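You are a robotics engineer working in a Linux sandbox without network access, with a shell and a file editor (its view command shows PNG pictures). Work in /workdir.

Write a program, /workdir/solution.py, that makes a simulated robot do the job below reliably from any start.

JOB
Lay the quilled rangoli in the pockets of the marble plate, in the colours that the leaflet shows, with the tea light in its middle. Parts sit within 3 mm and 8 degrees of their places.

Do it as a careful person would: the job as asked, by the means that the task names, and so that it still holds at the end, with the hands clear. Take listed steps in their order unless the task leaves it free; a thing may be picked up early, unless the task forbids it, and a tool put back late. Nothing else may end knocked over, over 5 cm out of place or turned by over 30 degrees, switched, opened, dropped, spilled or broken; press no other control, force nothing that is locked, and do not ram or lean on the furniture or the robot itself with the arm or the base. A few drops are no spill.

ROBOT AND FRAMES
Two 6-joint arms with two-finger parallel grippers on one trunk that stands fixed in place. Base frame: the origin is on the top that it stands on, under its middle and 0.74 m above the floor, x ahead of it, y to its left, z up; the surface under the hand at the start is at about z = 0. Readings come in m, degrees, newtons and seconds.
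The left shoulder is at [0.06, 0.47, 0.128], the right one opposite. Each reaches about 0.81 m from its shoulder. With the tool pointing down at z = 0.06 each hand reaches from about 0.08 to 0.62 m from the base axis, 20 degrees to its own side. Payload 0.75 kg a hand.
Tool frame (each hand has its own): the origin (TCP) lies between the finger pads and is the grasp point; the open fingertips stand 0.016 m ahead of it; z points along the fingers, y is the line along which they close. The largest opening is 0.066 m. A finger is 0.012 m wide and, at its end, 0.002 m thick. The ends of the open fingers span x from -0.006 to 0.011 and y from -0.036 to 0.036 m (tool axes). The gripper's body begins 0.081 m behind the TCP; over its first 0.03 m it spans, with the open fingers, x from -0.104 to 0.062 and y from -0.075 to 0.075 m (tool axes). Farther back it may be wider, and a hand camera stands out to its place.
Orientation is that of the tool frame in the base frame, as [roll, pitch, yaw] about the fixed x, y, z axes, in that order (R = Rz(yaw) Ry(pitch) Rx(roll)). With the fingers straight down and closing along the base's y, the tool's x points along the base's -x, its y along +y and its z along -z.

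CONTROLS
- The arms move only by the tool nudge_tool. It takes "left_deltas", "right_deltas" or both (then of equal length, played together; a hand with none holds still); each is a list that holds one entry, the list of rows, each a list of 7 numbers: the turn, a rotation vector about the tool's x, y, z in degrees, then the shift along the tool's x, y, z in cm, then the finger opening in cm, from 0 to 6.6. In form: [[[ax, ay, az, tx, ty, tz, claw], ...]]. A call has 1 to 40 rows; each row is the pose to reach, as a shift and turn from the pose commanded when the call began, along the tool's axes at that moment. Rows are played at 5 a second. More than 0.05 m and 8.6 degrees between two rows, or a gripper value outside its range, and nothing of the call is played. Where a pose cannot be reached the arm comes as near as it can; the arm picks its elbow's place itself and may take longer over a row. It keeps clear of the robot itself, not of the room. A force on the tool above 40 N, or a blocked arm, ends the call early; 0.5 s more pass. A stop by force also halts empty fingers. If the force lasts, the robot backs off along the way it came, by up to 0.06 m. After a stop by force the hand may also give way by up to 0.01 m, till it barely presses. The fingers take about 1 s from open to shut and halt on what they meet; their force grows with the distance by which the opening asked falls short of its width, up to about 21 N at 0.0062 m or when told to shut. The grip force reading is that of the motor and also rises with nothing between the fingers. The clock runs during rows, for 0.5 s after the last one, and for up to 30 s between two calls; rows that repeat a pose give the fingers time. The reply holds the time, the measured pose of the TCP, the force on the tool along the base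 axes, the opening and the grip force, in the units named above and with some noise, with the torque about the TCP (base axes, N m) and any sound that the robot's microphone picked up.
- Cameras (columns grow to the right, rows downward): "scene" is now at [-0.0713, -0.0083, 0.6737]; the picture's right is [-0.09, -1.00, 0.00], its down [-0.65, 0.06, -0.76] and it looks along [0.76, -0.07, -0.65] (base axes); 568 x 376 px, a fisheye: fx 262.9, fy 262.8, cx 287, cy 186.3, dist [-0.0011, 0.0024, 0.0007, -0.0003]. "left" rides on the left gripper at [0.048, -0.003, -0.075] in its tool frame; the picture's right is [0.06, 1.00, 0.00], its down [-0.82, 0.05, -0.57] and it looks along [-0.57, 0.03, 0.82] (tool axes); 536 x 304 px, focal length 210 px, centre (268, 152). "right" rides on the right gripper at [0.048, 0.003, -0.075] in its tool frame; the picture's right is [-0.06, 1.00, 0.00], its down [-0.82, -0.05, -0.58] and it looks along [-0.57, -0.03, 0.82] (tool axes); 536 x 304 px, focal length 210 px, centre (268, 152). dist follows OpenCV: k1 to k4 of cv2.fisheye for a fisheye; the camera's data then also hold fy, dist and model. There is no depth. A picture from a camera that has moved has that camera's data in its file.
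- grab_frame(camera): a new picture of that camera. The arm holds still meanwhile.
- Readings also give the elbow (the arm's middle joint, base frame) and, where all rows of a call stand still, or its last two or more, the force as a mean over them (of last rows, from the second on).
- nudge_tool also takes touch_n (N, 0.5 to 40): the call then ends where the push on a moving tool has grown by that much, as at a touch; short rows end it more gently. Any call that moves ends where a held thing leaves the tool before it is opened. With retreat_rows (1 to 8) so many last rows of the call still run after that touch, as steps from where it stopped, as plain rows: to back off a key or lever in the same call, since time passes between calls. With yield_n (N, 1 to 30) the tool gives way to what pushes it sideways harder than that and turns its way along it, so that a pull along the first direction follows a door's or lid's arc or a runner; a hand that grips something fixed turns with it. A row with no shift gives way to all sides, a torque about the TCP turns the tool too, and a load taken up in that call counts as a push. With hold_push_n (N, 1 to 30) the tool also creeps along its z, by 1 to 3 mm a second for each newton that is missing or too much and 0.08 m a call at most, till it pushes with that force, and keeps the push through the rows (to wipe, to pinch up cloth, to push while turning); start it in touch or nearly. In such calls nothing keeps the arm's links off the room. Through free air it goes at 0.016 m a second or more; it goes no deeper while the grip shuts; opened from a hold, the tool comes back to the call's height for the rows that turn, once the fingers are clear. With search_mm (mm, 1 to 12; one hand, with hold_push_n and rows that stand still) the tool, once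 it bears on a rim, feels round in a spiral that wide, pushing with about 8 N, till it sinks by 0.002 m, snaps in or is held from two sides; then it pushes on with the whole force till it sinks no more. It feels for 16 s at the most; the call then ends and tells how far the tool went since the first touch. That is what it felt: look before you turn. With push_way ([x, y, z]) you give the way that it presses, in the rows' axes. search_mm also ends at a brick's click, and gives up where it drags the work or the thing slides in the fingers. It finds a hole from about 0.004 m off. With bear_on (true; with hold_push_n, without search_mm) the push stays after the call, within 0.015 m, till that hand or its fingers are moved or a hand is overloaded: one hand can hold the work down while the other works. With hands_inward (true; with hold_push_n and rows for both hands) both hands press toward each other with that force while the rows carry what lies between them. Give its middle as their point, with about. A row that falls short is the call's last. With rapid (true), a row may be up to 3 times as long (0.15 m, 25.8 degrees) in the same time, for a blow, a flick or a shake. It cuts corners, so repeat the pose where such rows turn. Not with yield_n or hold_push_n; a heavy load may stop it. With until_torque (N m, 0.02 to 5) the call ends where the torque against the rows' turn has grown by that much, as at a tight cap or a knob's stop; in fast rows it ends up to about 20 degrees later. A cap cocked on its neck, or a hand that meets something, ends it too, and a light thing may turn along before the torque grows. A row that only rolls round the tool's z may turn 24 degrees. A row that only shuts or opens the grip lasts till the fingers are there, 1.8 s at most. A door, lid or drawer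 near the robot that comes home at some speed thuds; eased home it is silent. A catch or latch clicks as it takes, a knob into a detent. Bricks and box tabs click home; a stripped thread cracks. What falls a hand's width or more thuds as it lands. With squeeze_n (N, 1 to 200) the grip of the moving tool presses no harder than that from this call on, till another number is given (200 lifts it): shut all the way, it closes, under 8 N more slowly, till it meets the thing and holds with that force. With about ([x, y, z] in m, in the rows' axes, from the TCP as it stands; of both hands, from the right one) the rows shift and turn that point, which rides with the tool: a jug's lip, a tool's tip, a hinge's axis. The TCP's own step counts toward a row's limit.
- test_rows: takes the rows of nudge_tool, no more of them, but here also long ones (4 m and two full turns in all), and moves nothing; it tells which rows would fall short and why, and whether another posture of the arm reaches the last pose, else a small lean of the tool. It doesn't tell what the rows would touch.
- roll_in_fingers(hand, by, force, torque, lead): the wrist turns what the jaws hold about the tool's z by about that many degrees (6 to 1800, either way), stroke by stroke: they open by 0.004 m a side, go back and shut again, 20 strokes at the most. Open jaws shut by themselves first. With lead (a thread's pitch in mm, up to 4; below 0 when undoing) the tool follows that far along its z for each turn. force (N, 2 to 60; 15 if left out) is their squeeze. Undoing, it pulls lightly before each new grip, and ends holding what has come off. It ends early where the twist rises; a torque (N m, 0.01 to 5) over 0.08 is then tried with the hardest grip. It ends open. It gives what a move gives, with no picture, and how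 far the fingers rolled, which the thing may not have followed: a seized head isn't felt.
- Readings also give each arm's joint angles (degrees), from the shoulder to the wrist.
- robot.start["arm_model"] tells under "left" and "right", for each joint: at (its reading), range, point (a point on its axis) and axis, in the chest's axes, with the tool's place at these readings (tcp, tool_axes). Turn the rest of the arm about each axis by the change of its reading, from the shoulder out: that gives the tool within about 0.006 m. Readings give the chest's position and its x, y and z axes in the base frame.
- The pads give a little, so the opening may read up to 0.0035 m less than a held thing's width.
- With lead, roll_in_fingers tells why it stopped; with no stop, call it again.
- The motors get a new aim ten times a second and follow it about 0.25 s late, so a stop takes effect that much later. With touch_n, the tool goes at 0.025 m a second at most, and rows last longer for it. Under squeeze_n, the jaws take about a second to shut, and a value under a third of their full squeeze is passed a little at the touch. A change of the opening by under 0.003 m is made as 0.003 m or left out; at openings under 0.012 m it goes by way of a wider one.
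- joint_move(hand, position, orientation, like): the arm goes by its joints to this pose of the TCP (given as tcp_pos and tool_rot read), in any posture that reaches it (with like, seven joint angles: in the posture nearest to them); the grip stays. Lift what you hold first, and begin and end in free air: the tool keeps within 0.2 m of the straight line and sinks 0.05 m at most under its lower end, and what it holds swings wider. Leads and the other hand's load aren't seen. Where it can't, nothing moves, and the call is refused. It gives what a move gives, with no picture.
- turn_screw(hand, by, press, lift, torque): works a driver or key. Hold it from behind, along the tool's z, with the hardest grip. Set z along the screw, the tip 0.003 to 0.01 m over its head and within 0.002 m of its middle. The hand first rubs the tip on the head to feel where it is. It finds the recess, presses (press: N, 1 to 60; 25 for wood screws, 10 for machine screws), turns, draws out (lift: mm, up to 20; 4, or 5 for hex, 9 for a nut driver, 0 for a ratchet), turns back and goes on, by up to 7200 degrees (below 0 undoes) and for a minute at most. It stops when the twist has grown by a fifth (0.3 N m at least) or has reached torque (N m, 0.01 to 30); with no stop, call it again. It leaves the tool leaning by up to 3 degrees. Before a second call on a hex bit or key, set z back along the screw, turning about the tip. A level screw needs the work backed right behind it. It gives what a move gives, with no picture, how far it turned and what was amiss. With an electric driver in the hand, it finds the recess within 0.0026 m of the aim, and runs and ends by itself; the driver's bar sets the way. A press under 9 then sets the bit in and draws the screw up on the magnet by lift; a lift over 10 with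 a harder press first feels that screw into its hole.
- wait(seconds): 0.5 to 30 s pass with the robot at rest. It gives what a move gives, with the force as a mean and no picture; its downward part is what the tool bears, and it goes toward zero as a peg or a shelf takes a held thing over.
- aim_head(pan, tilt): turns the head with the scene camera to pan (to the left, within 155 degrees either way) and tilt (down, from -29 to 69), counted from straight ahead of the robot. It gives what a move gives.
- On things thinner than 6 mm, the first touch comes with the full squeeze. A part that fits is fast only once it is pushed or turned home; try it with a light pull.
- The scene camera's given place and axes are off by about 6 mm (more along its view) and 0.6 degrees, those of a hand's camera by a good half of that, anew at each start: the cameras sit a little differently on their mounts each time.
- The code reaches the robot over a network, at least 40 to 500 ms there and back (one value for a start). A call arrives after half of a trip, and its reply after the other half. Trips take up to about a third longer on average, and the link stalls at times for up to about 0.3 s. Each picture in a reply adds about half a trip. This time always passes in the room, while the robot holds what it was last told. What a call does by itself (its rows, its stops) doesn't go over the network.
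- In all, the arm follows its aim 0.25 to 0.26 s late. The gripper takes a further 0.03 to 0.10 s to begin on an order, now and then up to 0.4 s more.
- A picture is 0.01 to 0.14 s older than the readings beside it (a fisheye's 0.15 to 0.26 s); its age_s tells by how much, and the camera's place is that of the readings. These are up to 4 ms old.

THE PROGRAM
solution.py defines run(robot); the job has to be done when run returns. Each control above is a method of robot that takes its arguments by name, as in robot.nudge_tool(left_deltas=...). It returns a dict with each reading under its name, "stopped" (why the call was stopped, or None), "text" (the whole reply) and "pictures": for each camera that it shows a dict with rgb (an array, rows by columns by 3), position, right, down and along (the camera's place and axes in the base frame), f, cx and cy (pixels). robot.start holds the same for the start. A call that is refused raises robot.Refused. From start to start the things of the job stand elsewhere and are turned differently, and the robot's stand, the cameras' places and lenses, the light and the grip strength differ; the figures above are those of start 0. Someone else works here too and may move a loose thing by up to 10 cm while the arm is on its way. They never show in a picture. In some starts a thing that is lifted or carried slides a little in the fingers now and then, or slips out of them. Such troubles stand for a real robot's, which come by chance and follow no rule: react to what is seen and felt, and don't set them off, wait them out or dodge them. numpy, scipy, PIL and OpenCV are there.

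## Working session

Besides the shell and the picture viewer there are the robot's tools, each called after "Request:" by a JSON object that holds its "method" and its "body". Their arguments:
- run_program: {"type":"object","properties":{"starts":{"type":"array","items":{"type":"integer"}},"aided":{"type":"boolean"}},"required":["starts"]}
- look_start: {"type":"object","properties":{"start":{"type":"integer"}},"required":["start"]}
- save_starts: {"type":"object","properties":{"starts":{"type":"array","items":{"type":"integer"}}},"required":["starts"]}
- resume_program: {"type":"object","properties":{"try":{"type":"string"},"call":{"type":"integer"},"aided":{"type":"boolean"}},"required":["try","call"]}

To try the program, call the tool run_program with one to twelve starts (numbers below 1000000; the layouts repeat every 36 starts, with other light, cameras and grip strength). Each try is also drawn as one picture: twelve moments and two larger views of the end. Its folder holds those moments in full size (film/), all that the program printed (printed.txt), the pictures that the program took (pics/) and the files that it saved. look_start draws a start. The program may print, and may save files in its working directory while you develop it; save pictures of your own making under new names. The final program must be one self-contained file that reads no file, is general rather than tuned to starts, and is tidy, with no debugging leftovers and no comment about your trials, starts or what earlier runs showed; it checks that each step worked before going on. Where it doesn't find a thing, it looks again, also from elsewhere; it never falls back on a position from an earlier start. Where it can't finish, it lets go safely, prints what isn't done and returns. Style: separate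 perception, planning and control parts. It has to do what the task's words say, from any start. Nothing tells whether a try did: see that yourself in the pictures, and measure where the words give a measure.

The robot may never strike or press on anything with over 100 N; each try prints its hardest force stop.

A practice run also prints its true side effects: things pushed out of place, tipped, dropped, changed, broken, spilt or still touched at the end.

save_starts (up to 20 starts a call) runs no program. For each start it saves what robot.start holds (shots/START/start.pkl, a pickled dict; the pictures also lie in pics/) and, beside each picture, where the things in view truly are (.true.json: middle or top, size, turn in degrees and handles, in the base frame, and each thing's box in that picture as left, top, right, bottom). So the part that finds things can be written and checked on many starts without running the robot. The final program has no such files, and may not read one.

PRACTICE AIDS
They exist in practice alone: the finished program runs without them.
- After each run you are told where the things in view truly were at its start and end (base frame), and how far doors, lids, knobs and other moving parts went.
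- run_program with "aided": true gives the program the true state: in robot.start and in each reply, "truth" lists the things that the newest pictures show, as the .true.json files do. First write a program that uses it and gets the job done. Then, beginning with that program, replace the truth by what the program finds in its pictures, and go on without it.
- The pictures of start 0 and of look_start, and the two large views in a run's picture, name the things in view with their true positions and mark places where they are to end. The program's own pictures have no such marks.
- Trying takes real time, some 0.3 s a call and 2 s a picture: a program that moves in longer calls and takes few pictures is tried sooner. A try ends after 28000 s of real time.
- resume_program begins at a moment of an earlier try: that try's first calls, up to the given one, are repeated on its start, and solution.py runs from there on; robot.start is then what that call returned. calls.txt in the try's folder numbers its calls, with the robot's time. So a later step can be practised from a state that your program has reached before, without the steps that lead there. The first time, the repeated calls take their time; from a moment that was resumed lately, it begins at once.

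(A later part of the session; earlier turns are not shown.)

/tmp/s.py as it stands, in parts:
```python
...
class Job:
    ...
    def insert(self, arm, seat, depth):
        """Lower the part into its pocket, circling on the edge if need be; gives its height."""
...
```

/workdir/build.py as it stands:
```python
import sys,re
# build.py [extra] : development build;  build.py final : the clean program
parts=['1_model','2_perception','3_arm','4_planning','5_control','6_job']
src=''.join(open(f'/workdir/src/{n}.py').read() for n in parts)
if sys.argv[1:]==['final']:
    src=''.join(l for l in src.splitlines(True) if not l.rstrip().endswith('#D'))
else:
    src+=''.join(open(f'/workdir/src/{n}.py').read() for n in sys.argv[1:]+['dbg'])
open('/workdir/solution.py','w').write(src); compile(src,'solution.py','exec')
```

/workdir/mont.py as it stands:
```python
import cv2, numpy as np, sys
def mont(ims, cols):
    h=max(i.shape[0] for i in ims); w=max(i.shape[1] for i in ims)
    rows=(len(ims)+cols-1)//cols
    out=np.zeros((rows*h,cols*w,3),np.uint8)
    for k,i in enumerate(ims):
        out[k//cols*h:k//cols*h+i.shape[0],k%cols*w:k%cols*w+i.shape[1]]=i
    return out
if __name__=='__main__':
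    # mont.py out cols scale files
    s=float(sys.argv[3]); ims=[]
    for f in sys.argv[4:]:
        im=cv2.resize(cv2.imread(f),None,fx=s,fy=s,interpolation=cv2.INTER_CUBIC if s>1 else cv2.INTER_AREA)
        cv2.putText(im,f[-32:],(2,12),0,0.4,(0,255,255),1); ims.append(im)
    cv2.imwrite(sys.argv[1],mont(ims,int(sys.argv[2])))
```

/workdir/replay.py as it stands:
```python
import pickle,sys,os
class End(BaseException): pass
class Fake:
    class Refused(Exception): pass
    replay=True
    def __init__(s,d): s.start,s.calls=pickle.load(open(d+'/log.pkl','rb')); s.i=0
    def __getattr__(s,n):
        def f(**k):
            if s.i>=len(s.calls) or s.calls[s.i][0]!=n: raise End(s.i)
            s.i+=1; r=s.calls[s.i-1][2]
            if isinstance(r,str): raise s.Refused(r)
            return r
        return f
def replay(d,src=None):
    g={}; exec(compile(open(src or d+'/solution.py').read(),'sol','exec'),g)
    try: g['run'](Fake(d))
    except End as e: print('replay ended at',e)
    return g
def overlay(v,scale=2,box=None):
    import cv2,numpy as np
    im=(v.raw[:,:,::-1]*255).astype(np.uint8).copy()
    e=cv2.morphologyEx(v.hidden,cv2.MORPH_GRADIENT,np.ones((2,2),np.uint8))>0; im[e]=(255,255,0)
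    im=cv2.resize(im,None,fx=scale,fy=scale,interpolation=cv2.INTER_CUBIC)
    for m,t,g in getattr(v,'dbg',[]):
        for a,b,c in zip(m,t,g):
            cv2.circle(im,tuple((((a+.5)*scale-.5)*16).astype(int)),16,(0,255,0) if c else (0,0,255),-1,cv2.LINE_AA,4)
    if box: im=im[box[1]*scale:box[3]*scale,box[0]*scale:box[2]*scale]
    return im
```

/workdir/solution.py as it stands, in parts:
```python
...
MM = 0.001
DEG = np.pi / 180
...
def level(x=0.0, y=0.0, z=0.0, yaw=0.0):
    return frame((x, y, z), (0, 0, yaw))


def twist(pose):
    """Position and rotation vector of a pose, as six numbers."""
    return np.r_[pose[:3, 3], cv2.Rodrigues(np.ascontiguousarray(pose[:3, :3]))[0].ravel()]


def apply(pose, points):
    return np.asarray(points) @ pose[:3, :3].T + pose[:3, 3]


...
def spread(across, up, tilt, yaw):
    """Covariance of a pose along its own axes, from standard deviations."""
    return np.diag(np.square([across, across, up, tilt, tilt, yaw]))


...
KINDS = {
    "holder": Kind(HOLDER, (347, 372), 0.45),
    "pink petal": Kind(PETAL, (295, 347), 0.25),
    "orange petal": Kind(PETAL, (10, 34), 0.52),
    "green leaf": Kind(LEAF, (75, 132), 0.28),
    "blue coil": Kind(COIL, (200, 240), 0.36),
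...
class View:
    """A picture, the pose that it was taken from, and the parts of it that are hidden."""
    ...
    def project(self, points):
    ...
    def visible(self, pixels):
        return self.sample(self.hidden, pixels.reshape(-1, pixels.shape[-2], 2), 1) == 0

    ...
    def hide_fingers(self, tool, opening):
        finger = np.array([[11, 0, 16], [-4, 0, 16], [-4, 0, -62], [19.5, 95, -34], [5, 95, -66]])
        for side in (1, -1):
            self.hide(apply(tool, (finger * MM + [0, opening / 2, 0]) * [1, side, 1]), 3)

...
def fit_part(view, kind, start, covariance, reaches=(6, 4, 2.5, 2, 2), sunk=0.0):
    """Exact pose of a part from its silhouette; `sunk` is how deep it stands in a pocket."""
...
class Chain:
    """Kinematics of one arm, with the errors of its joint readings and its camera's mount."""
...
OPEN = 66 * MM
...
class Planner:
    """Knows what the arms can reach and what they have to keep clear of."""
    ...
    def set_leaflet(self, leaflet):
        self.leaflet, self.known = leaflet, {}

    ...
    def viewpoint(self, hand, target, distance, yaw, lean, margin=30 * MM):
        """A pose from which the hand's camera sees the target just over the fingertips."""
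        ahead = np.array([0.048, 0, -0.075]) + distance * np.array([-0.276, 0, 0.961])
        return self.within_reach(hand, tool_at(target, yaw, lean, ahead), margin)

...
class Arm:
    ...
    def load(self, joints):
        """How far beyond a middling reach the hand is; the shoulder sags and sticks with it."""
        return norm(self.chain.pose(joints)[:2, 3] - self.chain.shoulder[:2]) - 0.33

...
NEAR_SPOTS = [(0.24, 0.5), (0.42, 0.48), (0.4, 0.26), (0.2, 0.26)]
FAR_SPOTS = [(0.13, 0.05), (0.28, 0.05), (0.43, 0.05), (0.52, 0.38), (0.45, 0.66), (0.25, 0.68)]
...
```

```bash
cd /workdir && python3 build.py && cat > t25.py <<'EOF'
import pickle,cv2,numpy as np
from replay import overlay
from mont import mont
exec(open('solution.py').read())
D=pickle.load(open('chk.pkl','rb'))
ims=[]
for name,tilt,vi,kind,seat,depth,raw,pose,hid,white,foc,cen in D:
    v=View(dict(rgb=raw*255,f=foc[0],cx=cen[0]+.5,cy=cen[1]+.5),pose,white); v.hidden=hid
    sh=KINDS[kind].shape
    fit=fit_part(v,kind,seat,spread(0.4*MM,0.2*MM,0.2*DEG,1.5*DEG if sh.period else .1*DEG),(8,6,4,3,3),depth)
    m,t,g=v.dbg[-1]
    r=norm(m-t,axis=1)
    v.dbg=[]
    f2=fit_part(v,kind,seat,spread(3*MM,2*MM,8*DEG,5*DEG if sh.period else .1*DEG),(8,6,4,3,2,2),depth)
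    print(name[:11],vi,kind.ljust(12),f'tilt {tilt:3.0f} share {fit.share:.2f} swell {fit.swell:5.2f} r90 {np.percentile(r,90):.1f} | {f2.share:.2f} {f2.swell:5.2f}',twist(inv(seat)@f2.pose)*U)
    if '013' in name and tilt!=0 or vi in(31,63,103):
        v.dbg=[(m,t,g)]
        c=v.project(apply(seat,[[0,0,.008]]))[0].astype(int)
        im=overlay(v,3,(c[0]-55,max(c[1]-45,0),c[0]+55,max(c[1]-45,0)+90)); cv2.putText(im,f'{vi} t{tilt:.0f}',(2,14),0,.5,(0,255,255)); ims.append(im)
cv2.imwrite('v/a.png',mont(ims[:20],5))
EOF
python3 t25.py
```

```text
013_start21 27 holder       tilt  -1 share 0.93 swell -0.14 r90 0.9 | 0.99 -0.06 [ 0.76 -1.05 -0.15 -2.61 -2.65  0.  ]
013_start21 31 pink petal   tilt   0 share 0.92 swell -0.25 r90 0.9 | 0.92 -0.39 [-0.48 -0.41 -0.69 -2.65  4.4   0.22]
013_start21 35 pink petal   tilt   7 share 0.85 swell  1.23 r90 1.8 | 0.95  0.73 [  3.67   1.52   0.86   7.85 -13.15   2.28]
013_start21 42 pink petal   tilt   6 share 0.95 swell  0.54 r90 0.9 | 0.97  0.50 [-0.1   0.08  0.23  0.83  2.6   0.27]
013_start21 46 orange petal tilt  -1 share 0.89 swell  0.52 r90 1.3 | 0.92  0.22 [-0.04  1.52  0.16  7.87 -6.72 -0.53]
013_start21 50 orange petal tilt   0 share 0.86 swell -0.40 r90 1.3 | 0.96 -0.61 [-1.    0.73 -0.5   6.88  8.65 -0.9 ]
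013_start21 55 orange petal tilt   0 share 1.00 swell -0.45 r90 0.9 | 0.99 -0.52 [ 0.03  0.04 -0.45 -1.61 -6.55  0.49]
013_start21 59 green leaf   tilt  14 share 0.85 swell  0.84 r90 1.7 | 1.00  0.48 [-1.52  0.51  0.24  9.4   5.57  0.97]
013_start21 63 green leaf   tilt   0 share 0.99 swell -0.59 r90 0.9 | 1.00 -0.26 [ 0.59 -0.14 -1.07 -1.94 -2.56  0.6 ]
013_start21 67 green leaf   tilt  11 share 0.94 swell -0.37 r90 0.8 | 1.00 -0.25 [ 3.2   0.82 -0.11  5.1  -2.5   2.35]
013_start21 71 green leaf   tilt  13 share 0.90 swell -0.47 r90 1.0 | 1.00 -0.13 [ 2.87  1.15 -0.57 10.79 -1.93  4.65]
013_start21 75 green leaf   tilt   9 share 1.00 swell -0.23 r90 0.6 | 1.00 -0.04 [ 2.63 -0.2  -0.29 -0.   -3.53  3.23]
013_start21 79 green leaf   tilt   0 share 1.00 swell -0.80 r90 1.1 | 1.00 -0.44 [ 0.13 -0.32 -1.64 -3.32 -0.88 -0.06]
013_start21 83 green leaf   tilt  10 share 0.83 swell  0.41 r90 1.0 | 1.00  0.12 [-1.66  0.78  1.47  8.84  9.83 -0.39]
013_start21 87 green leaf   tilt  -1 share 0.93 swell -0.33 r90 0.8 | 1.00  0.06 [ 1.35  1.09 -0.4  10.12 -3.29  1.11]
013_start21 91 green leaf   tilt   0 share 0.97 swell -0.85 r90 1.1 | 1.00 -0.57 [ 0.85  0.28 -1.28  0.25 -2.81 -1.27]
013_start21 95 green leaf   tilt   0 share 0.98 swell -0.76 r90 1.1 | 1.00 -0.41 [-0.55  0.17 -1.2  -1.82  3.77  0.65]
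013_start21 99 blue coil    tilt  16 share 0.86 swell  0.36 r90 1.3 | 0.92  0.18 [-1.78  1.08  0.47  6.24  8.82 -0.23]
013_start21 103 blue coil    tilt   0 share 0.81 swell -1.34 r90 3.9 | 0.81 -1.02 [ 0.36  0.53 -0.77  1.42  1.02 -0.  ]
013_start21 127 blue coil    tilt  18 share 0.91 swell  0.33 r90 1.1 | 0.95  0.31 [0.23 0.96 0.08 5.19 0.16 0.  ]
013_start21 131 yellow coil  tilt  23 share 0.53 swell  0.76 r90 2.2 | 0.75  0.94 [ -1.98  -4.79   0.7  -21.9    7.13   0.01]
013_start21 140 yellow coil  tilt   0 share 0.88 swell -0.34 r90 1.1 | 0.94 -0.28 [ 0.25  0.45 -0.51  2.49 -0.3   0.  ]
013_start21 144 yellow coil  tilt  -1 share 0.89 swell  0.35 r90 1.1 | 0.98  0.29 [-0.67 -0.71  0.18 -5.2   4.24 -0.  ]
013_start21 148 yellow coil  tilt  18 share 0.70 swell  0.28 r90 2.7 | 0.80  0.01 [-1.11 -1.35  0.26 -9.01  5.6   0.25]
013_start21 152 tea light    tilt  -1 share 0.93 swell  0.10 r90 0.7 | 0.98  0.37 [-0.32 -1.16 -0.07 -3.46  3.73  0.  ]
012_start0 27 holder       tilt   0 share 0.93 swell -1.30 r90 1.6 | 0.93 -0.90 [ 0.39 -0.68 -0.87 -0.9   0.02  0.  ]
012_start0 31 pink petal   tilt   0 share 0.91 swell -0.34 r90 0.9 | 1.00 -0.45 [-0.38  0.33 -0.65  3.57  5.71 -0.73]
012_start0 35 pink petal   tilt   0 share 1.00 swell -0.22 r90 0.5 | 1.00 -0.10 [ 0.32  0.24 -0.53  2.1  -1.2  -1.83]
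012_start0 39 pink petal   tilt   0 share 0.77 swell -0.31 r90 1.7 | 0.96 -0.58 [-2.07 -0.87 -0.55 -4.74 12.37  0.72]
012_start0 43 orange petal tilt   0 share 0.96 swell -0.12 r90 0.7 | 0.96 -0.16 [ 0.17 -0.08 -0.19 -3.18 -7.9   0.16]
012_start0 47 orange petal tilt   0 share 0.94 swell -0.33 r90 1.0 | 0.97 -0.36 [ 0.78  0.08 -0.27  0.95 -9.3   0.22]
012_start0 51 orange petal tilt   0 share 0.95 swell -0.33 r90 0.8 | 1.00 -0.31 [ 0.1   0.03 -0.36  2.74 -6.36  0.02]
012_start0 56 green leaf   tilt   0 share 0.93 swell  0.23 r90 0.8 | 1.00  0.07 [-1.65  0.02  0.16 -0.83  7.35  0.28]
012_start0 60 green leaf   tilt   0 share 1.00 swell -0.44 r90 0.7 | 1.00 -0.28 [ 0.11 -0.33 -0.85 -1.61 -0.72  0.17]
012_start0 66 green leaf   tilt   0 share 1.00 swell -0.71 r90 1.0 | 1.00 -0.50 [ 0.2  -0.07 -0.87 -1.92  0.83 -0.27]
012_start0 72 green leaf   tilt   0 share 0.95 swell -0.21 r90 0.6 | 1.00 -0.32 [-1.52  0.39 -0.55  2.22  6.85 -0.95]
012_start0 76 green leaf   tilt   0 share 0.94 swell -0.70 r90 1.1 | 1.00 -0.24 [ 0.4   0.56 -1.04  5.54 -3.47 -0.74]
012_start0 81 green leaf   tilt   0 share 0.98 swell -0.79 r90 1.2 | 1.00 -0.54 [-0.08  0.98 -1.07  7.38  1.38  1.14]
012_start0 85 blue coil    tilt   0 share 1.00 swell -0.48 r90 1.0 | 1.00 -0.43 [-0.35  0.22 -0.53  0.26  2.53  0.  ]
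012_start0 89 blue coil    tilt   0 share 1.00 swell -1.02 r90 1.3 | 1.00 -0.69 [-0.04  0.39 -1.04  3.34  2.37 -0.  ]
012_start0 93 blue coil    tilt   0 share 1.00 swell -0.95 r90 1.6 | 1.00 -0.85 [-0.83 -0.06 -0.86  2.47  4.25  0.  ]
012_start0 98 yellow coil  tilt   0 share 1.00 swell -0.39 r90 0.7 | 1.00 -0.30 [ 0.44  0.34 -0.6   0.05 -1.64 -0.  ]
012_start0 102 yellow coil  tilt   0 share 0.83 swell -0.51 r90 1.6 | 0.84 -0.46 [-0.23  0.06 -0.67  0.94  0.97  0.  ]
012_start0 106 yellow coil  tilt   0 share 0.80 swell -0.67 r90 1.2 | 0.83 -0.58 [ 0.25 -0.32 -0.76  0.18 -1.34 -0.  ]
012_start0 110 tea light    tilt   0 share 1.00 swell  0.15 r90 0.5 | 1.00  0.33 [-0.59 -1.39 -0.16 -2.95  1.34  0.  ]
012_start2 27 holder       tilt   0 share 0.95 swell -0.88 r90 1.1 | 0.97 -0.28 [-0.12  0.44 -1.58  0.2   0.1   0.  ]
012_start2 33 pink petal   tilt   0 share 0.99 swell -0.02 r90 0.8 | 0.98 -0.25 [ 0.56  0.09 -0.33  0.36 -9.93 -0.33]
012_start2 37 pink petal   tilt   0 share 0.90 swell -0.11 r90 0.9 | 1.00 -0.34 [-0.92  0.31 -0.49  2.05  8.88 -0.33]
012_start2 41 pink petal   tilt   0 share 1.00 swell  0.33 r90 0.8 | 0.98  0.25 [ 0.64  0.1   0.02 -0.16 -7.77  0.15]
012_start2 45 orange petal tilt   0 share 0.96 swell -0.07 r90 0.7 | 0.98 -0.16 [ 0.64  0.14 -0.14  0.49 -9.6   0.11]
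012_start2 49 orange petal tilt   0 share 1.00 swell  0.02 r90 0.6 | 0.97 -0.06 [-0.47  0.11 -0.    2.48 -5.45  0.21]
012_start2 53 orange petal tilt   0 share 0.88 swell -0.40 r90 1.3 | 0.91 -0.40 [-0.52  0.75 -0.84  7.36  4.52 -0.49]
012_start2 58 green leaf   tilt   0 share 1.00 swell -0.67 r90 1.0 | 1.00 -0.53 [ 0.2  -0.48 -1.25 -0.46  0.79  1.3 ]
012_start2 63 green leaf   tilt   0 share 1.00 swell -0.59 r90 0.9 | 1.00 -0.27 [ 0.98  0.2  -0.99  0.68 -3.82 -0.27]
012_start2 72 green leaf   tilt   0 share 0.99 swell -0.65 r90 1.0 | 1.00 -0.44 [ 0.12  0.51 -0.76  5.55  1.76  0.86]
012_start2 79 green leaf   tilt   0 share 1.00 swell -0.35 r90 0.6 | 1.00 -0.07 [ 0.33  0.07 -0.85  0.57 -2.47 -0.24]
012_start2 83 green leaf   tilt   0 share 1.00 swell -0.65 r90 1.0 | 1.00 -0.45 [ 0.5   0.15 -0.99  0.98 -0.73 -0.28]
012_start2 87 green leaf   tilt   0 share 1.00 swell -0.48 r90 0.8 | 1.00 -0.32 [-0.23 -0.11 -0.57 -0.83  1.22 -0.2 ]
012_start2 91 blue coil    tilt   0 share 1.00 swell -0.67 r90 1.2 | 1.00 -0.62 [-0.41 -0.1  -0.65 -2.62  5.02  0.  ]
012_start2 95 blue coil    tilt   0 share 1.00 swell -0.68 r90 1.0 | 1.00 -0.66 [ 0.52 -0.09 -0.47  1.28 -3.01  0.  ]
012_start2 99 blue coil    tilt   0 share 1.00 swell -0.60 r90 1.0 | 1.00 -0.43 [-0.34  0.14 -0.9   1.58  0.96  0.  ]
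012_start2 103 yellow coil  tilt   0 share 0.98 swell -0.55 r90 0.8 | 1.00 -0.40 [ 0.47  0.51 -0.72  3.53 -0.36  0.  ]
012_start2 107 yellow coil  tilt   0 share 0.94 swell  0.02 r90 0.8 | 0.88  0.10 [-0.2   0.2  -0.33  1.97  1.9   0.  ]
012_start2 113 yellow coil  tilt   0 share 0.95 swell -0.69 r90 1.1 | 0.92 -0.52 [ 0.15  0.51 -1.01  2.33  1.08  0.  ]
012_start2 117 tea light    tilt   0 share 1.00 swell -0.04 r90 0.4 | 1.00  0.07 [-0.93 -0.09 -0.38 -1.09  0.89  0.  ]
```

View /workdir/v/a.png

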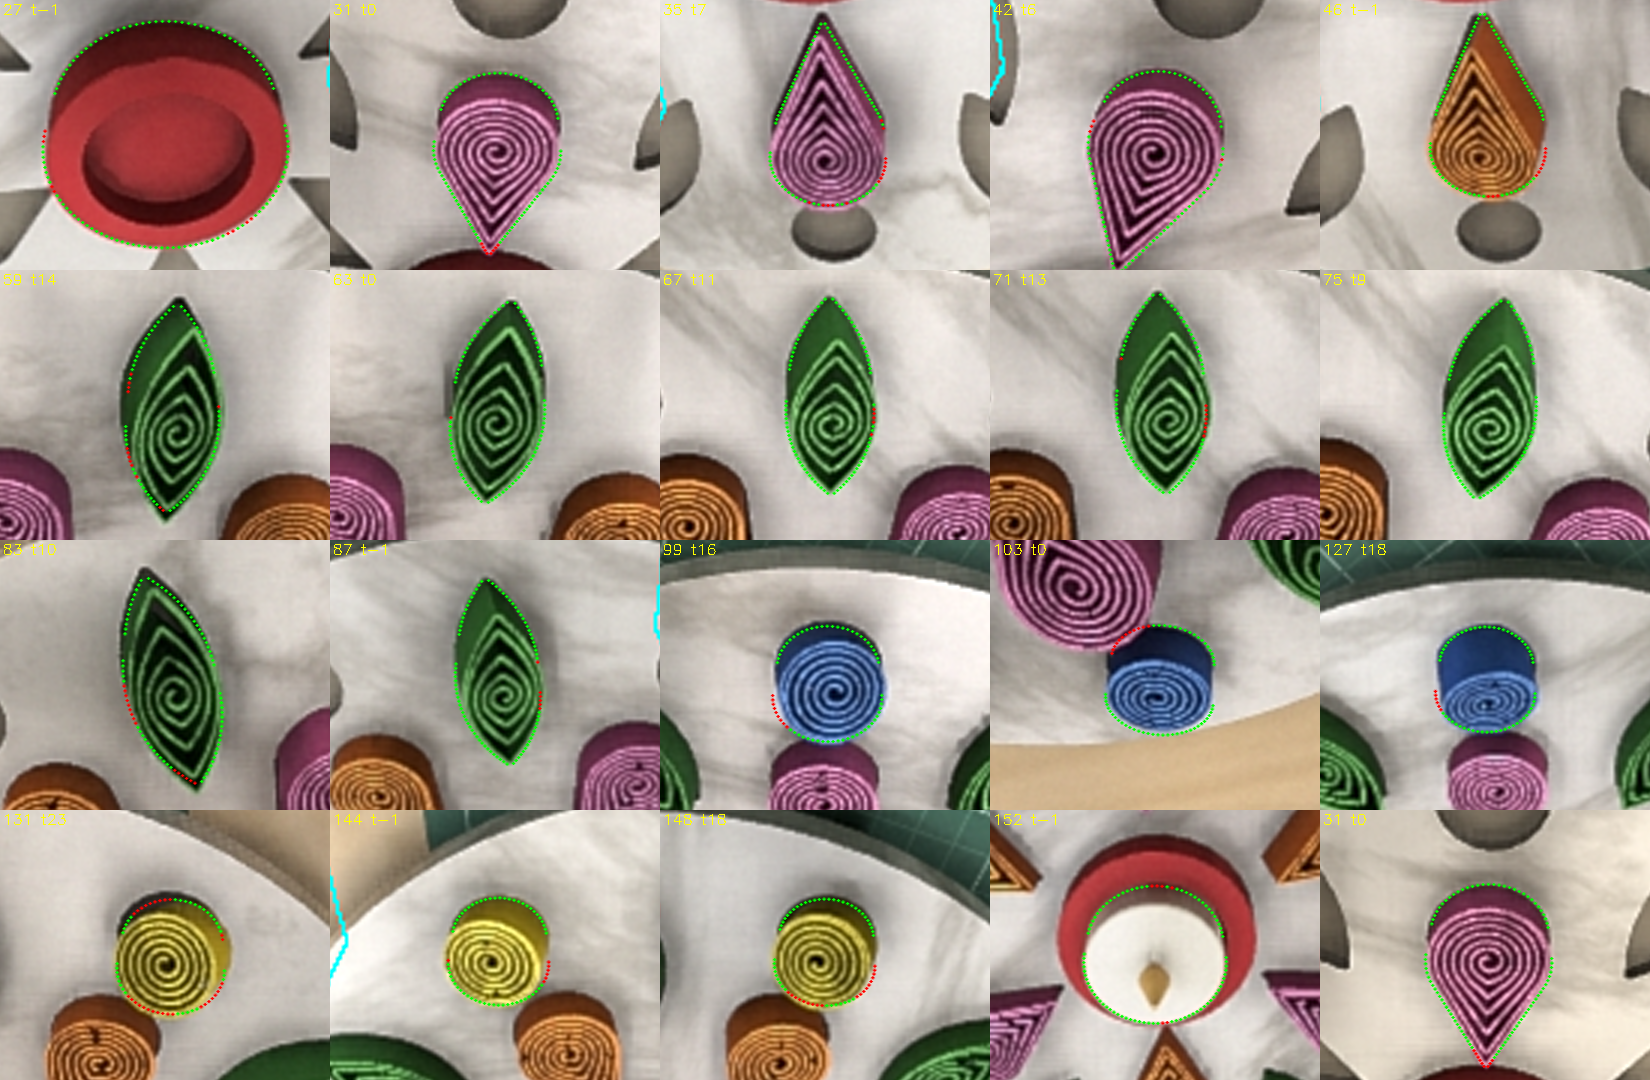

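```bash
cd /workdir && ls shots | wc -l; ls shots | tr '\n' ' '; ls shots/0 shots/0/pics; ls runs/012_start0/film runs/012_start0/pics | head -30; cat > t26.py <<'EOF'
import cv2,glob
from mont import mont
ims=[]
for s in range(0,36,3):
    im=cv2.imread(glob.glob(f'shots/{s}/pics/*scene.png')[0])
    ims.append(cv2.resize(im[110:230,180:380],None,fx=2,fy=2,interpolation=cv2.INTER_CUBIC))
cv2.imwrite('v/a.png',mont(ims,4))
EOF
python3 t26.py
```

```text
36
0 1 10 11 12 13 14 15 16 17 18 19 2 20 21 22 23 24 25 26 27 28 29 3 30 31 32 33 34 35 4 5 6 7 8 9 shots/0:
pics
start.pkl

shots/0/pics:
000_left.json
000_left.png
000_left.true.json
000_right.json
000_right.png
000_right.true.json
000_scene.json
000_scene.png
000_scene.true.json
runs/012_start0/film:
00_0s.png
01_34s.png
02_76s.png
03_113s.png
04_173s.png
05_243s.png
06_388s.png
07_542s.png
08_705s.png
09_829s.png
10_971s.png
11_1115s.png

runs/012_start0/pics:
000_left.json
000_left.png
000_right.json
000_right.png
000_scene.json
000_scene.png
009_scene.json
009_scene.png
012_left.json
012_left.png
015_left.json
015_left.png
017_left.json
017_left.png
021_left.json
```

View /workdir/v/a.png

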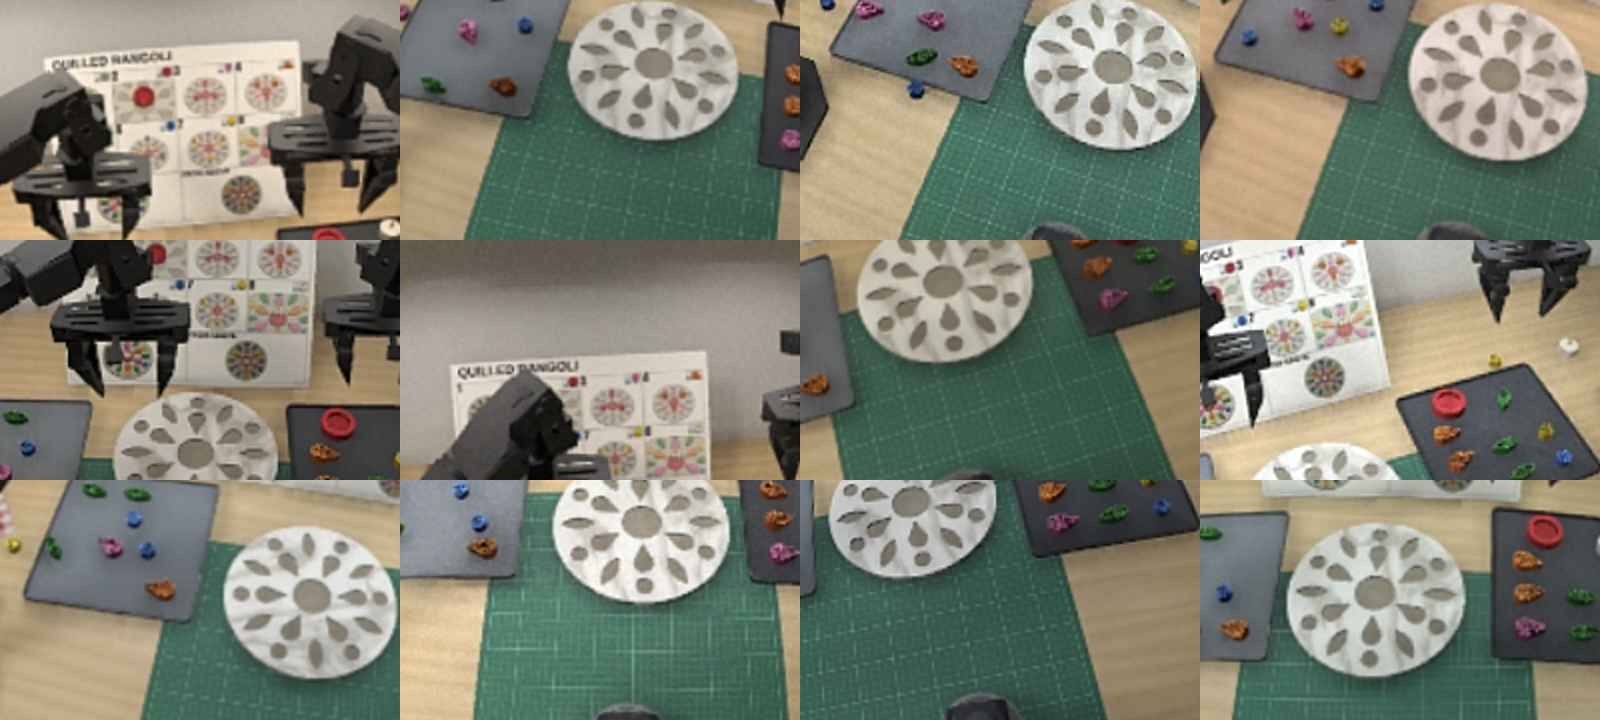

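View /workdir/runs/012_start0/film.png

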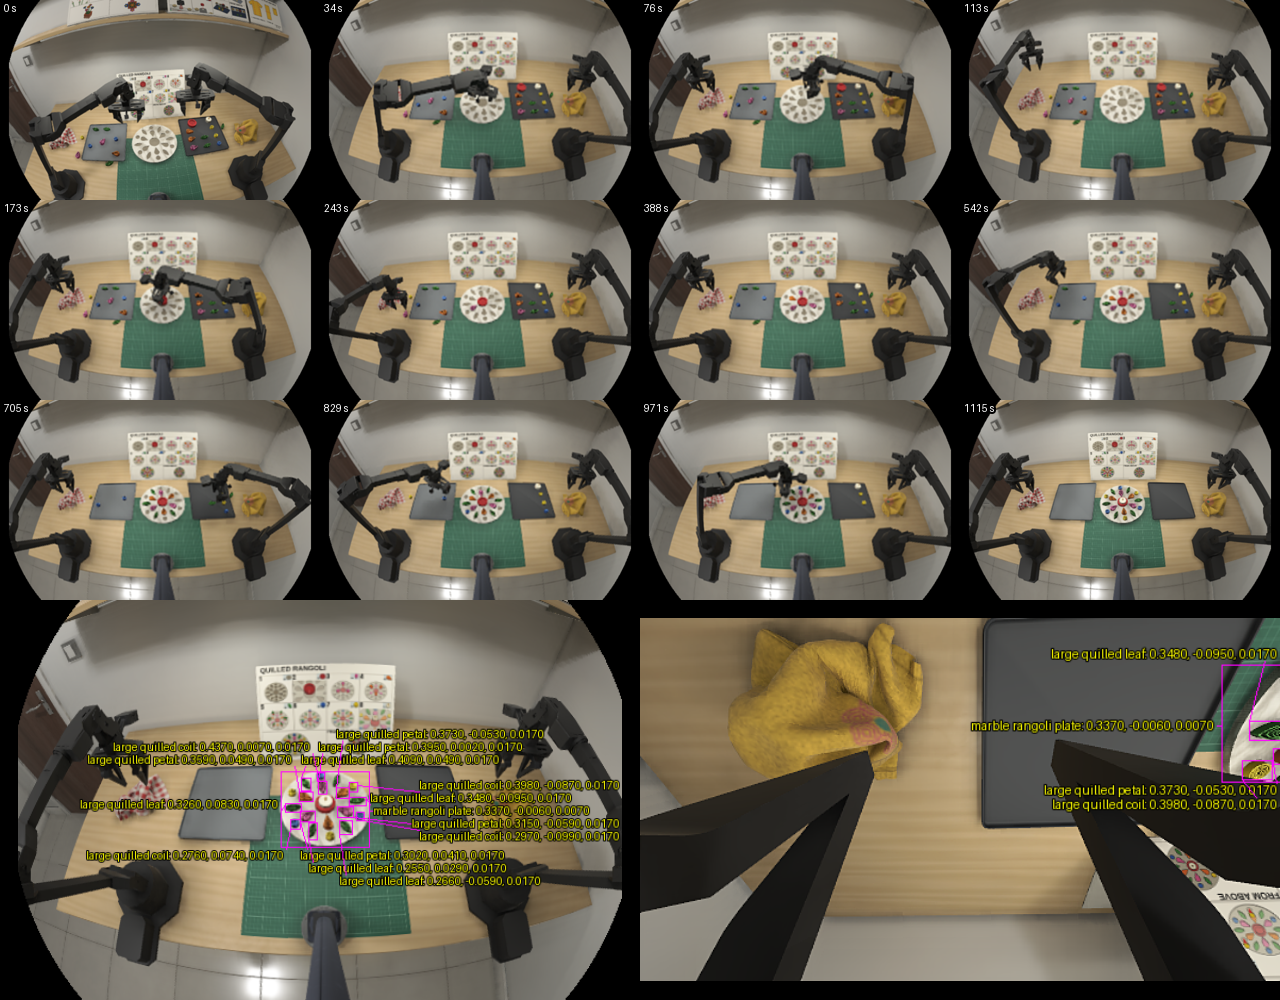

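```bash
cd /workdir && cat > t26.py <<'EOF'
import cv2,glob,json,numpy as np
from mont import mont
ims=[]
for d in ['012_start0','012_start2','013_start21','009_start14','007_start7','005_start12']:
    best=None
    for f in sorted(glob.glob(f'runs/{d}/pics/*t.json'))[2:16]:
        j=json.load(open(f)); 
        c=np.array(j['position']); p=np.array([0.53,-0.1,0.05])-c
        z=p@np.array(j['along']); u=p@np.array(j['right'])/z*j['f']+268; v=p@np.array(j['down'])/z*j['f']+152
        if z>0 and 70<u<466 and 50<v<170 and (best is None or z<best[0]): best=(z,f,u,v)
    if best:
        im=cv2.imread(best[1][:-4]+'png'); u,v=int(best[2]),int(best[3])
        ims.append(cv2.resize(cv2.getRectSubPix(im,(180,130),(u,v)),None,fx=3,fy=3,interpolation=cv2.INTER_CUBIC))
cv2.imwrite('v/a.png',mont(ims,3))
EOF
python3 t26.py; ls v | head -50
```

```text
a.png
b.png
c.png
views011.pkl
```

View /workdir/v/a.png

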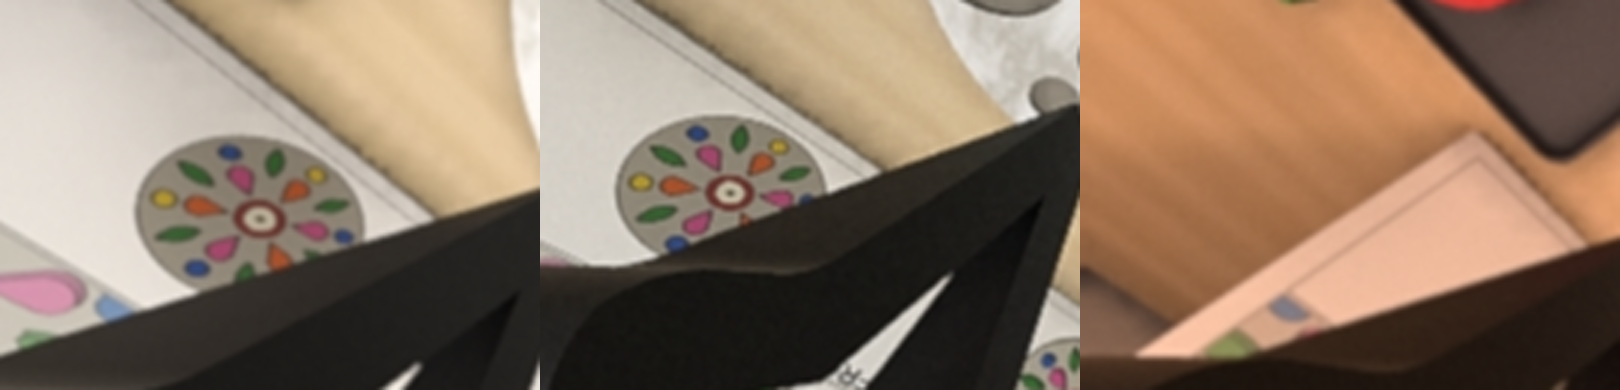

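```bash
cd /workdir && python3 - <<'EOF'
import json,glob
for s in range(36):
    for f in sorted(glob.glob(f'shots/{s}/pics/*.true.json')):
        T=json.load(open(f)); T=T if isinstance(T,list) else T.get('things',T)
        p=[t for t in T if 'plate' in t['name']]
        if p:
            if s==0: print(p[0])
            print(s,p[0]['centre'][:2],p[0].get('yaw'),end=' | '); break
EOF
grep -n "looked" runs/013_start21/trace.txt | cut -c1-200 | head -36
```

```text
{'name': 'marble rangoli plate', 'centre': [0.337, -0.006, 0.007], 'size': [0.25, 0.25, 0.014], 'yaw': -83.0, 'tilt': 0, 'foot_top_z': [0.0, 0.014], 'box': [46, 0, 283, 130]}
0 [0.337, -0.006] -83.0 | 1 [0.295, 0.04] -88.0 | 2 [0.27, -0.002] -93.0 | 3 [0.357, 0.051] -94.0 | 4 [0.292, -0.102] -96.0 | 5 [0.333, -0.054] -171.0 | 6 [0.295, 0.009] -90.0 | 7 [0.353, -0.042] -88.0 | 8 [0.313, 0.055] -94.0 | 9 [0.272, 0.006] -93.0 | 10 [0.281, 0.0] -175.0 | 11 [0.237, -0.005] -96.0 | 12 [0.384, 0.029] -90.0 | 13 [0.329, 0.045] -83.0 | 14 [0.36, 0.102] -91.0 | 15 [0.347, -0.054] -178.0 | 16 [0.336, 0.111] -89.0 | 17 [0.32, 0.099] -89.0 | 18 [0.323, -0.05] -96.0 | 19 [0.347, 0.037] -91.0 | 20 [0.319, -0.013] -91.0 | 21 [0.318, -0.044] -93.0 | 22 [0.369, 0.036] 5.0 | 23 [0.264, 0.044] -172.0 | 24 [0.299, -0.057] -172.0 | 25 [0.294, 0.044] -92.0 | 26 [0.359, -0.054] -90.0 | 27 [0.317, -0.016] -88.0 | 28 [0.269, -0.004] -90.0 | 29 [0.344, -0.099] -93.0 | 30 [0.358, 0.038] -87.0 | 31 [0.333, -0.017] -92.0 | 32 [0.286, -0.11] -89.0 | 33 [0.284, 0.061] -91.0 | 34 [0.309, 0.003] -92.0 | 35 [0.287, 0.027] -90.0 | 18:[42|v16] looked (0.24, np.float64(0.5)) orange petal 0.40@0.272,0.150 pink petal 0.39@0.269,0.380 green leaf 0.65@0.270,0.313
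19:[44|v17] looked (0.42, np.float64(0.48)) pink petal 0.88@0.383,0.237 green leaf 0.76@0.443,0.242 green leaf 0.68@0.440,0.319
20:[46|v18] looked (0.4, np.float64(0.26)) blue coil 0.90@0.334,0.284 yellow coil 0.69@0.338,0.171
21:[48|v19] looked (0.2, np.float64(0.26)) blue coil 0.83@0.297,0.252
22:[51|v20] looked (0.24, np.float64(-0.5)) yellow coil 0.51@0.397,-0.593 yellow coil 0.53@0.318,-0.554 yellow coil 0.40@0.338,-0.414 yellow coil 0.67@0.518,-0.413 tea light 0.89@0.506,-0.563 pink pet
23:[53|v21] looked (0.42, np.float64(-0.48)) orange petal 0.80@0.392,-0.255 yellow coil 0.53@0.326,-0.701 holder 0.69@0.450,-0.289 green leaf 0.37@0.338,-0.340
24:[55|v22] looked (0.4, np.float64(-0.26)) orange petal 0.53@0.352,-0.601 orange petal 0.84@0.337,-0.258
25:[57|v23] looked (0.2, np.float64(-0.26))
394:[500|v104] looked (0.24, np.float64(0.5))
395:[502|v105] looked (0.42, np.float64(0.48))
396:[504|v106] looked (0.4, np.float64(0.26))
397:[506|v107] looked (0.2, np.float64(0.26))
398:[508|v108] looked (0.13, np.float64(0.05))
399:[510|v109] looked (0.28, np.float64(0.05))
400:[512|v110] looked (0.43, np.float64(0.05))
401:[514|v111] looked (0.52, np.float64(0.38))
402:[516|v112] looked (0.45, np.float64(0.66))
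403:[518|v113] looked (0.25, np.float64(0.68))
404:[521|v114] looked (0.24, np.float64(-0.5)) yellow coil 0.40@0.269,-0.604
405:[523|v115] looked (0.42, np.float64(-0.48))
406:[525|v116] looked (0.4, np.float64(-0.26))
407:[527|v117] looked (0.2, np.float64(-0.26))
408:[529|v118] looked (0.13, np.float64(-0.05))
409:[531|v119] looked (0.28, np.float64(-0.05)) blue coil 0.62@0.289,-0.419
410:[533|v120] looked (0.43, np.float64(-0.05))
411:[535|v121] looked (0.52, np.float64(-0.38)) yellow coil 0.50@0.333,-0.679
412:[537|v122] looked (0.45, np.float64(-0.66))
413:[539|v123] looked (0.25, np.float64(-0.68))
457:[591|v135] looked (np.float64(0.41745888975308404), np.float64(0.04692310797084022)) yellow coil 0.67@0.378,0.044
```

```bash
cd /workdir && cat > views.py <<'EOF'
# views.py run : cache a run's views (pose, raw, hidden, white) by replaying it
import sys,pickle,os
from replay import *
def views(run):
    f=f'v/views_{run}.pkl'
    if not os.path.exists(f):
        g=replay('runs/'+run)
        pickle.dump([dict(raw=(v.raw*255).round().astype('uint8'),pose=v.pose,hidden=v.hidden,focal=v.focal,centre=v.centre,dist=v.dist,dbg=getattr(v,'dbg',[]),white=(v.raw.mean((0,1))/(v.linear**(1/2.2)).mean((0,1)))) for v in g['VIEWS']],open(f,'wb'))
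    return pickle.load(open(f,'rb'))
EOF
python3 - <<'EOF'
import cv2,glob,sys
sys.path.insert(0,'/workdir')
from mont import mont
fs=sorted(glob.glob('/workdir/runs/013_start21/pics/*.png'))[3:]
print(len(fs),fs[114],fs[119])
cv2.imwrite('/workdir/v/a.png',mont([cv2.imread(fs[i]) for i in (114,115,116,117,119,121)],3))
EOF
```

```text
153 /workdir/runs/013_start21/pics/574_right.png /workdir/runs/013_start21/pics/584_right.png
```

View /workdir/v/a.png

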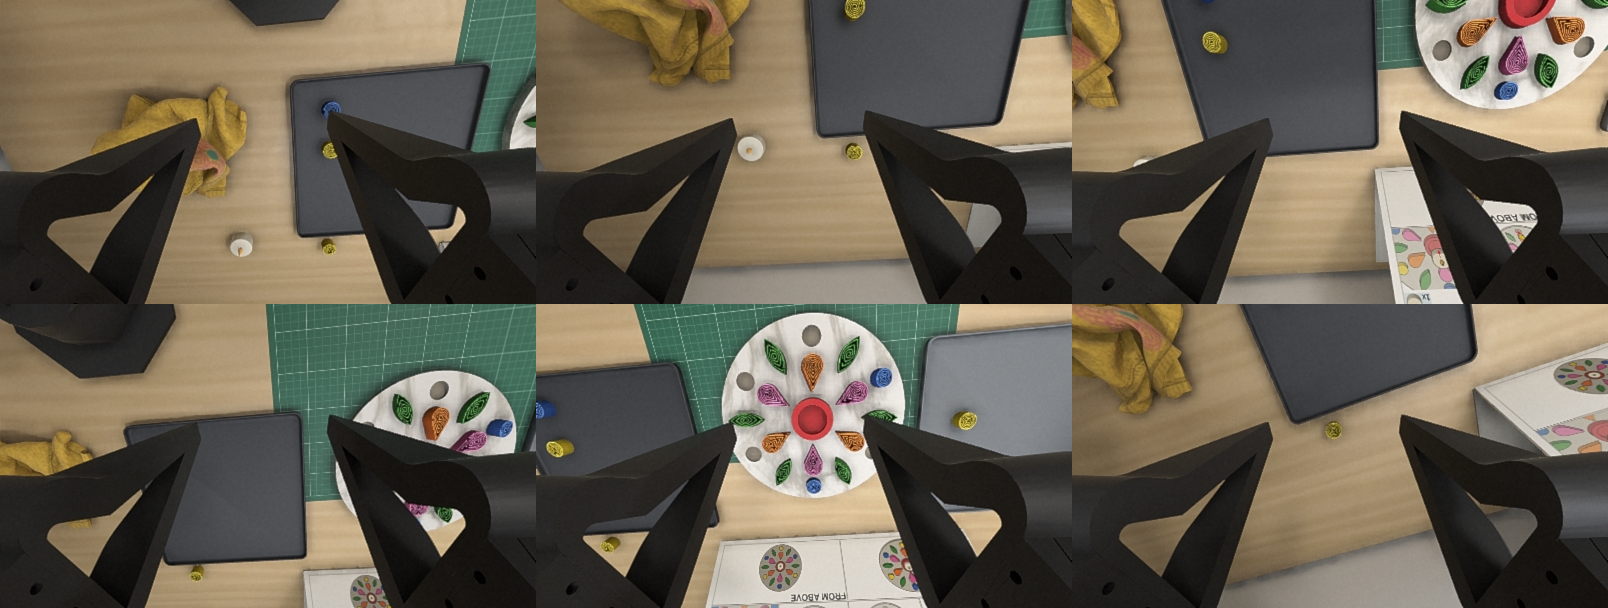

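```bash
cd /workdir && cat > t27.py <<'EOF'
import pickle,cv2,numpy as np,itertools,json,glob
exec(open('solution.py').read())
st=pickle.load(open('shots/0/start.pkl','rb'))
ch={h:Chain(st,h) for h in('left','right')}; P=Planner(ch)
P.set_leaflet((level(0.50,0.0),0.21))
x,y=np.meshgrid(np.arange(0.05,0.64,.01),np.arange(-0.0,0.74,.01)); G=np.dstack([x,y,0*x+.008])
def cover(spot,turn=0,dist=0.3,lean=16):
    tool=P.viewpoint('left',(*spot,0),dist,turn*DEG,lean*DEG)
    v=View(st['pictures']['left'],tool@ch['left'].mount); v.hide_fingers(tool,OPEN)
    ok=np.ones(x.shape,bool)
    for d in ((.02,0),(-.02,0),(0,.02),(0,-.02),(0,0)): ok&=v.visible(v.project(G+[*d,0]))
    return ok&(norm(G[...,:2]-v.pose[:2,3],axis=2)<1.1*v.pose[2,3])
pts=[]
for s in range(36):
    for f in glob.glob(f'shots/{s}/pics/*.true.json'):
        pts+=[(t['centre'][0],abs(t['centre'][1])) for t in json.load(open(f)) if 'quilled' in t['name']]
pts=np.unique(np.array(pts),axis=0); print(len(pts),pts.min(0),pts.max(0),np.percentile(pts,[1,99],axis=0))
ij=(np.round((pts[:,1])/.01).astype(int),np.round((pts[:,0]-.05)/.01).astype(int))
area=(x>.09)&(x<.6)&(y<.7)&(np.hypot(x-.06,y-.47)>.12)&~((x>.48)&(y<.22))
def rep(sp):
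    c=sum(cover(s).astype(int) for s in sp); print(sp,'parts',(c[ij]>0).mean().round(3),(c[ij]>1).mean().round(3),'area',(c[area]>0).mean().round(3)); return c
rep(NEAR_SPOTS); rep(NEAR_SPOTS+FAR_SPOTS)
C={(a,b):cover((a,b)) for a in np.arange(.14,.6,.04).round(2) for b in np.arange(.06,.7,.08).round(2)}
W=area*0.15; np.add.at(W,ij,1)
def greedy(n,W,fixed=[]):
    S=[]
    def val(S): 
        c=sum(C[s].astype(int) for s in S+fixed); return (W*(np.minimum(c,1)+.15*np.minimum(c,2))).sum()
    for _ in range(n): S.append(max(C,key=lambda s:val(S+[s])))
    for _ in range(2):
        for i in range(n): S[i]=max(C,key=lambda s:val(S[:i]+[s]+S[i+1:]))
    return [(float(a),float(b)) for a,b in S]
for n in (4,5): S=greedy(n,W); rep(S)
S4=greedy(4,W); F=greedy(4,area*1.,S4); rep(S4+F)
EOF
python3 t27.py
```

```text
Traceback (most recent call last):
  File "/workdir/t27.py", line 16, in <module>
    pts+=[(t['centre'][0],abs(t['centre'][1])) for t in json.load(open(f)) if 'quilled' in t['name']]
                                                                                           ~^^^^^^^^
TypeError: string indices must be integers, not 'str'
```

```bash
cd /workdir && sed -i "s/for t in json.load(open(f)) if/for t in json.load(open(f))['things'] if/" t27.py && python3 t27.py
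```

```text
322 [0.17 0.1 ] [0.46 0.57] [[0.17 0.12]
 [0.45 0.55]]
[(0.24, 0.5), (0.42, 0.48), (0.4, 0.26), (0.2, 0.26)] parts 0.866 0.503 area 0.75
[(0.24, 0.5), (0.42, 0.48), (0.4, 0.26), (0.2, 0.26), (0.13, 0.05), (0.28, 0.05), (0.43, 0.05), (0.52, 0.38), (0.45, 0.66), (0.25, 0.68)] parts 1.0 0.953 area 0.964
[(0.22, 0.3), (0.34, 0.38), (0.14, 0.14), (0.26, 0.54)] parts 1.0 0.776 area 0.924
[(0.26, 0.22), (0.34, 0.38), (0.14, 0.06), (0.26, 0.54), (0.18, 0.38)] parts 1.0 0.922 area 0.975
[(0.22, 0.3), (0.34, 0.38), (0.14, 0.14), (0.26, 0.54), (0.14, 0.62), (0.18, 0.06), (0.34, 0.62), (0.3, 0.3)] parts 1.0 0.988 area 1.0
```

```bash
cd /workdir && python3 - <<'EOF'
s=open('t27.py').read().split('rep(NEAR_SPOTS); rep')[0]
exec(s)
N=[(0.26,0.54),(0.44,0.44),(0.34,0.36),(0.24,0.28),(0.16,0.16)]
rep(N)
N=[(0.24,0.54),(0.46,0.44),(0.34,0.38),(0.26,0.26),(0.15,0.2)]
rep(N)
F=[(0.13,0.04),(0.28,0.04),(0.42,0.15),(0.5,0.36),(0.38,0.64),(0.16,0.64)]
c=rep(N+F)
for r in c[::4,::2]: print(''.join(str(min(k,9)) for k in r))
EOF
```

```text
322 [0.17 0.1 ] [0.46 0.57] [[0.17 0.12]
 [0.45 0.55]]
[(0.26, 0.54), (0.44, 0.44), (0.34, 0.36), (0.24, 0.28), (0.16, 0.16)] parts 0.997 0.78 area 0.914
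[(0.24, 0.54), (0.46, 0.44), (0.34, 0.38), (0.26, 0.26), (0.15, 0.2)] parts 0.984 0.72 area 0.874
[(0.24, 0.54), (0.46, 0.44), (0.34, 0.38), (0.26, 0.26), (0.15, 0.2), (0.13, 0.04), (0.28, 0.04), (0.42, 0.15), (0.5, 0.36), (0.38, 0.64), (0.16, 0.64)] parts 0.991 0.854 area 0.996
011222112333222333322111111100
011222113333222333332111111101
012222113333234544333112223211
012222112334344544432154442211
012221223331334444665644433111
012221223332334544655644432111
112222224432334433446644323222
112233223332334333444343333222
112233143321234444555433333333
002333122221113345554433334334
011222122221113334434555543333
011222222212113335544445543333
011222222223234445442333343333
000222222223223545443221233444
000111122224334545443222221233
000111222223335545544422221111
000111222222234445544422221111
001111222222233324444422211111
001111221121122223322322111111
```

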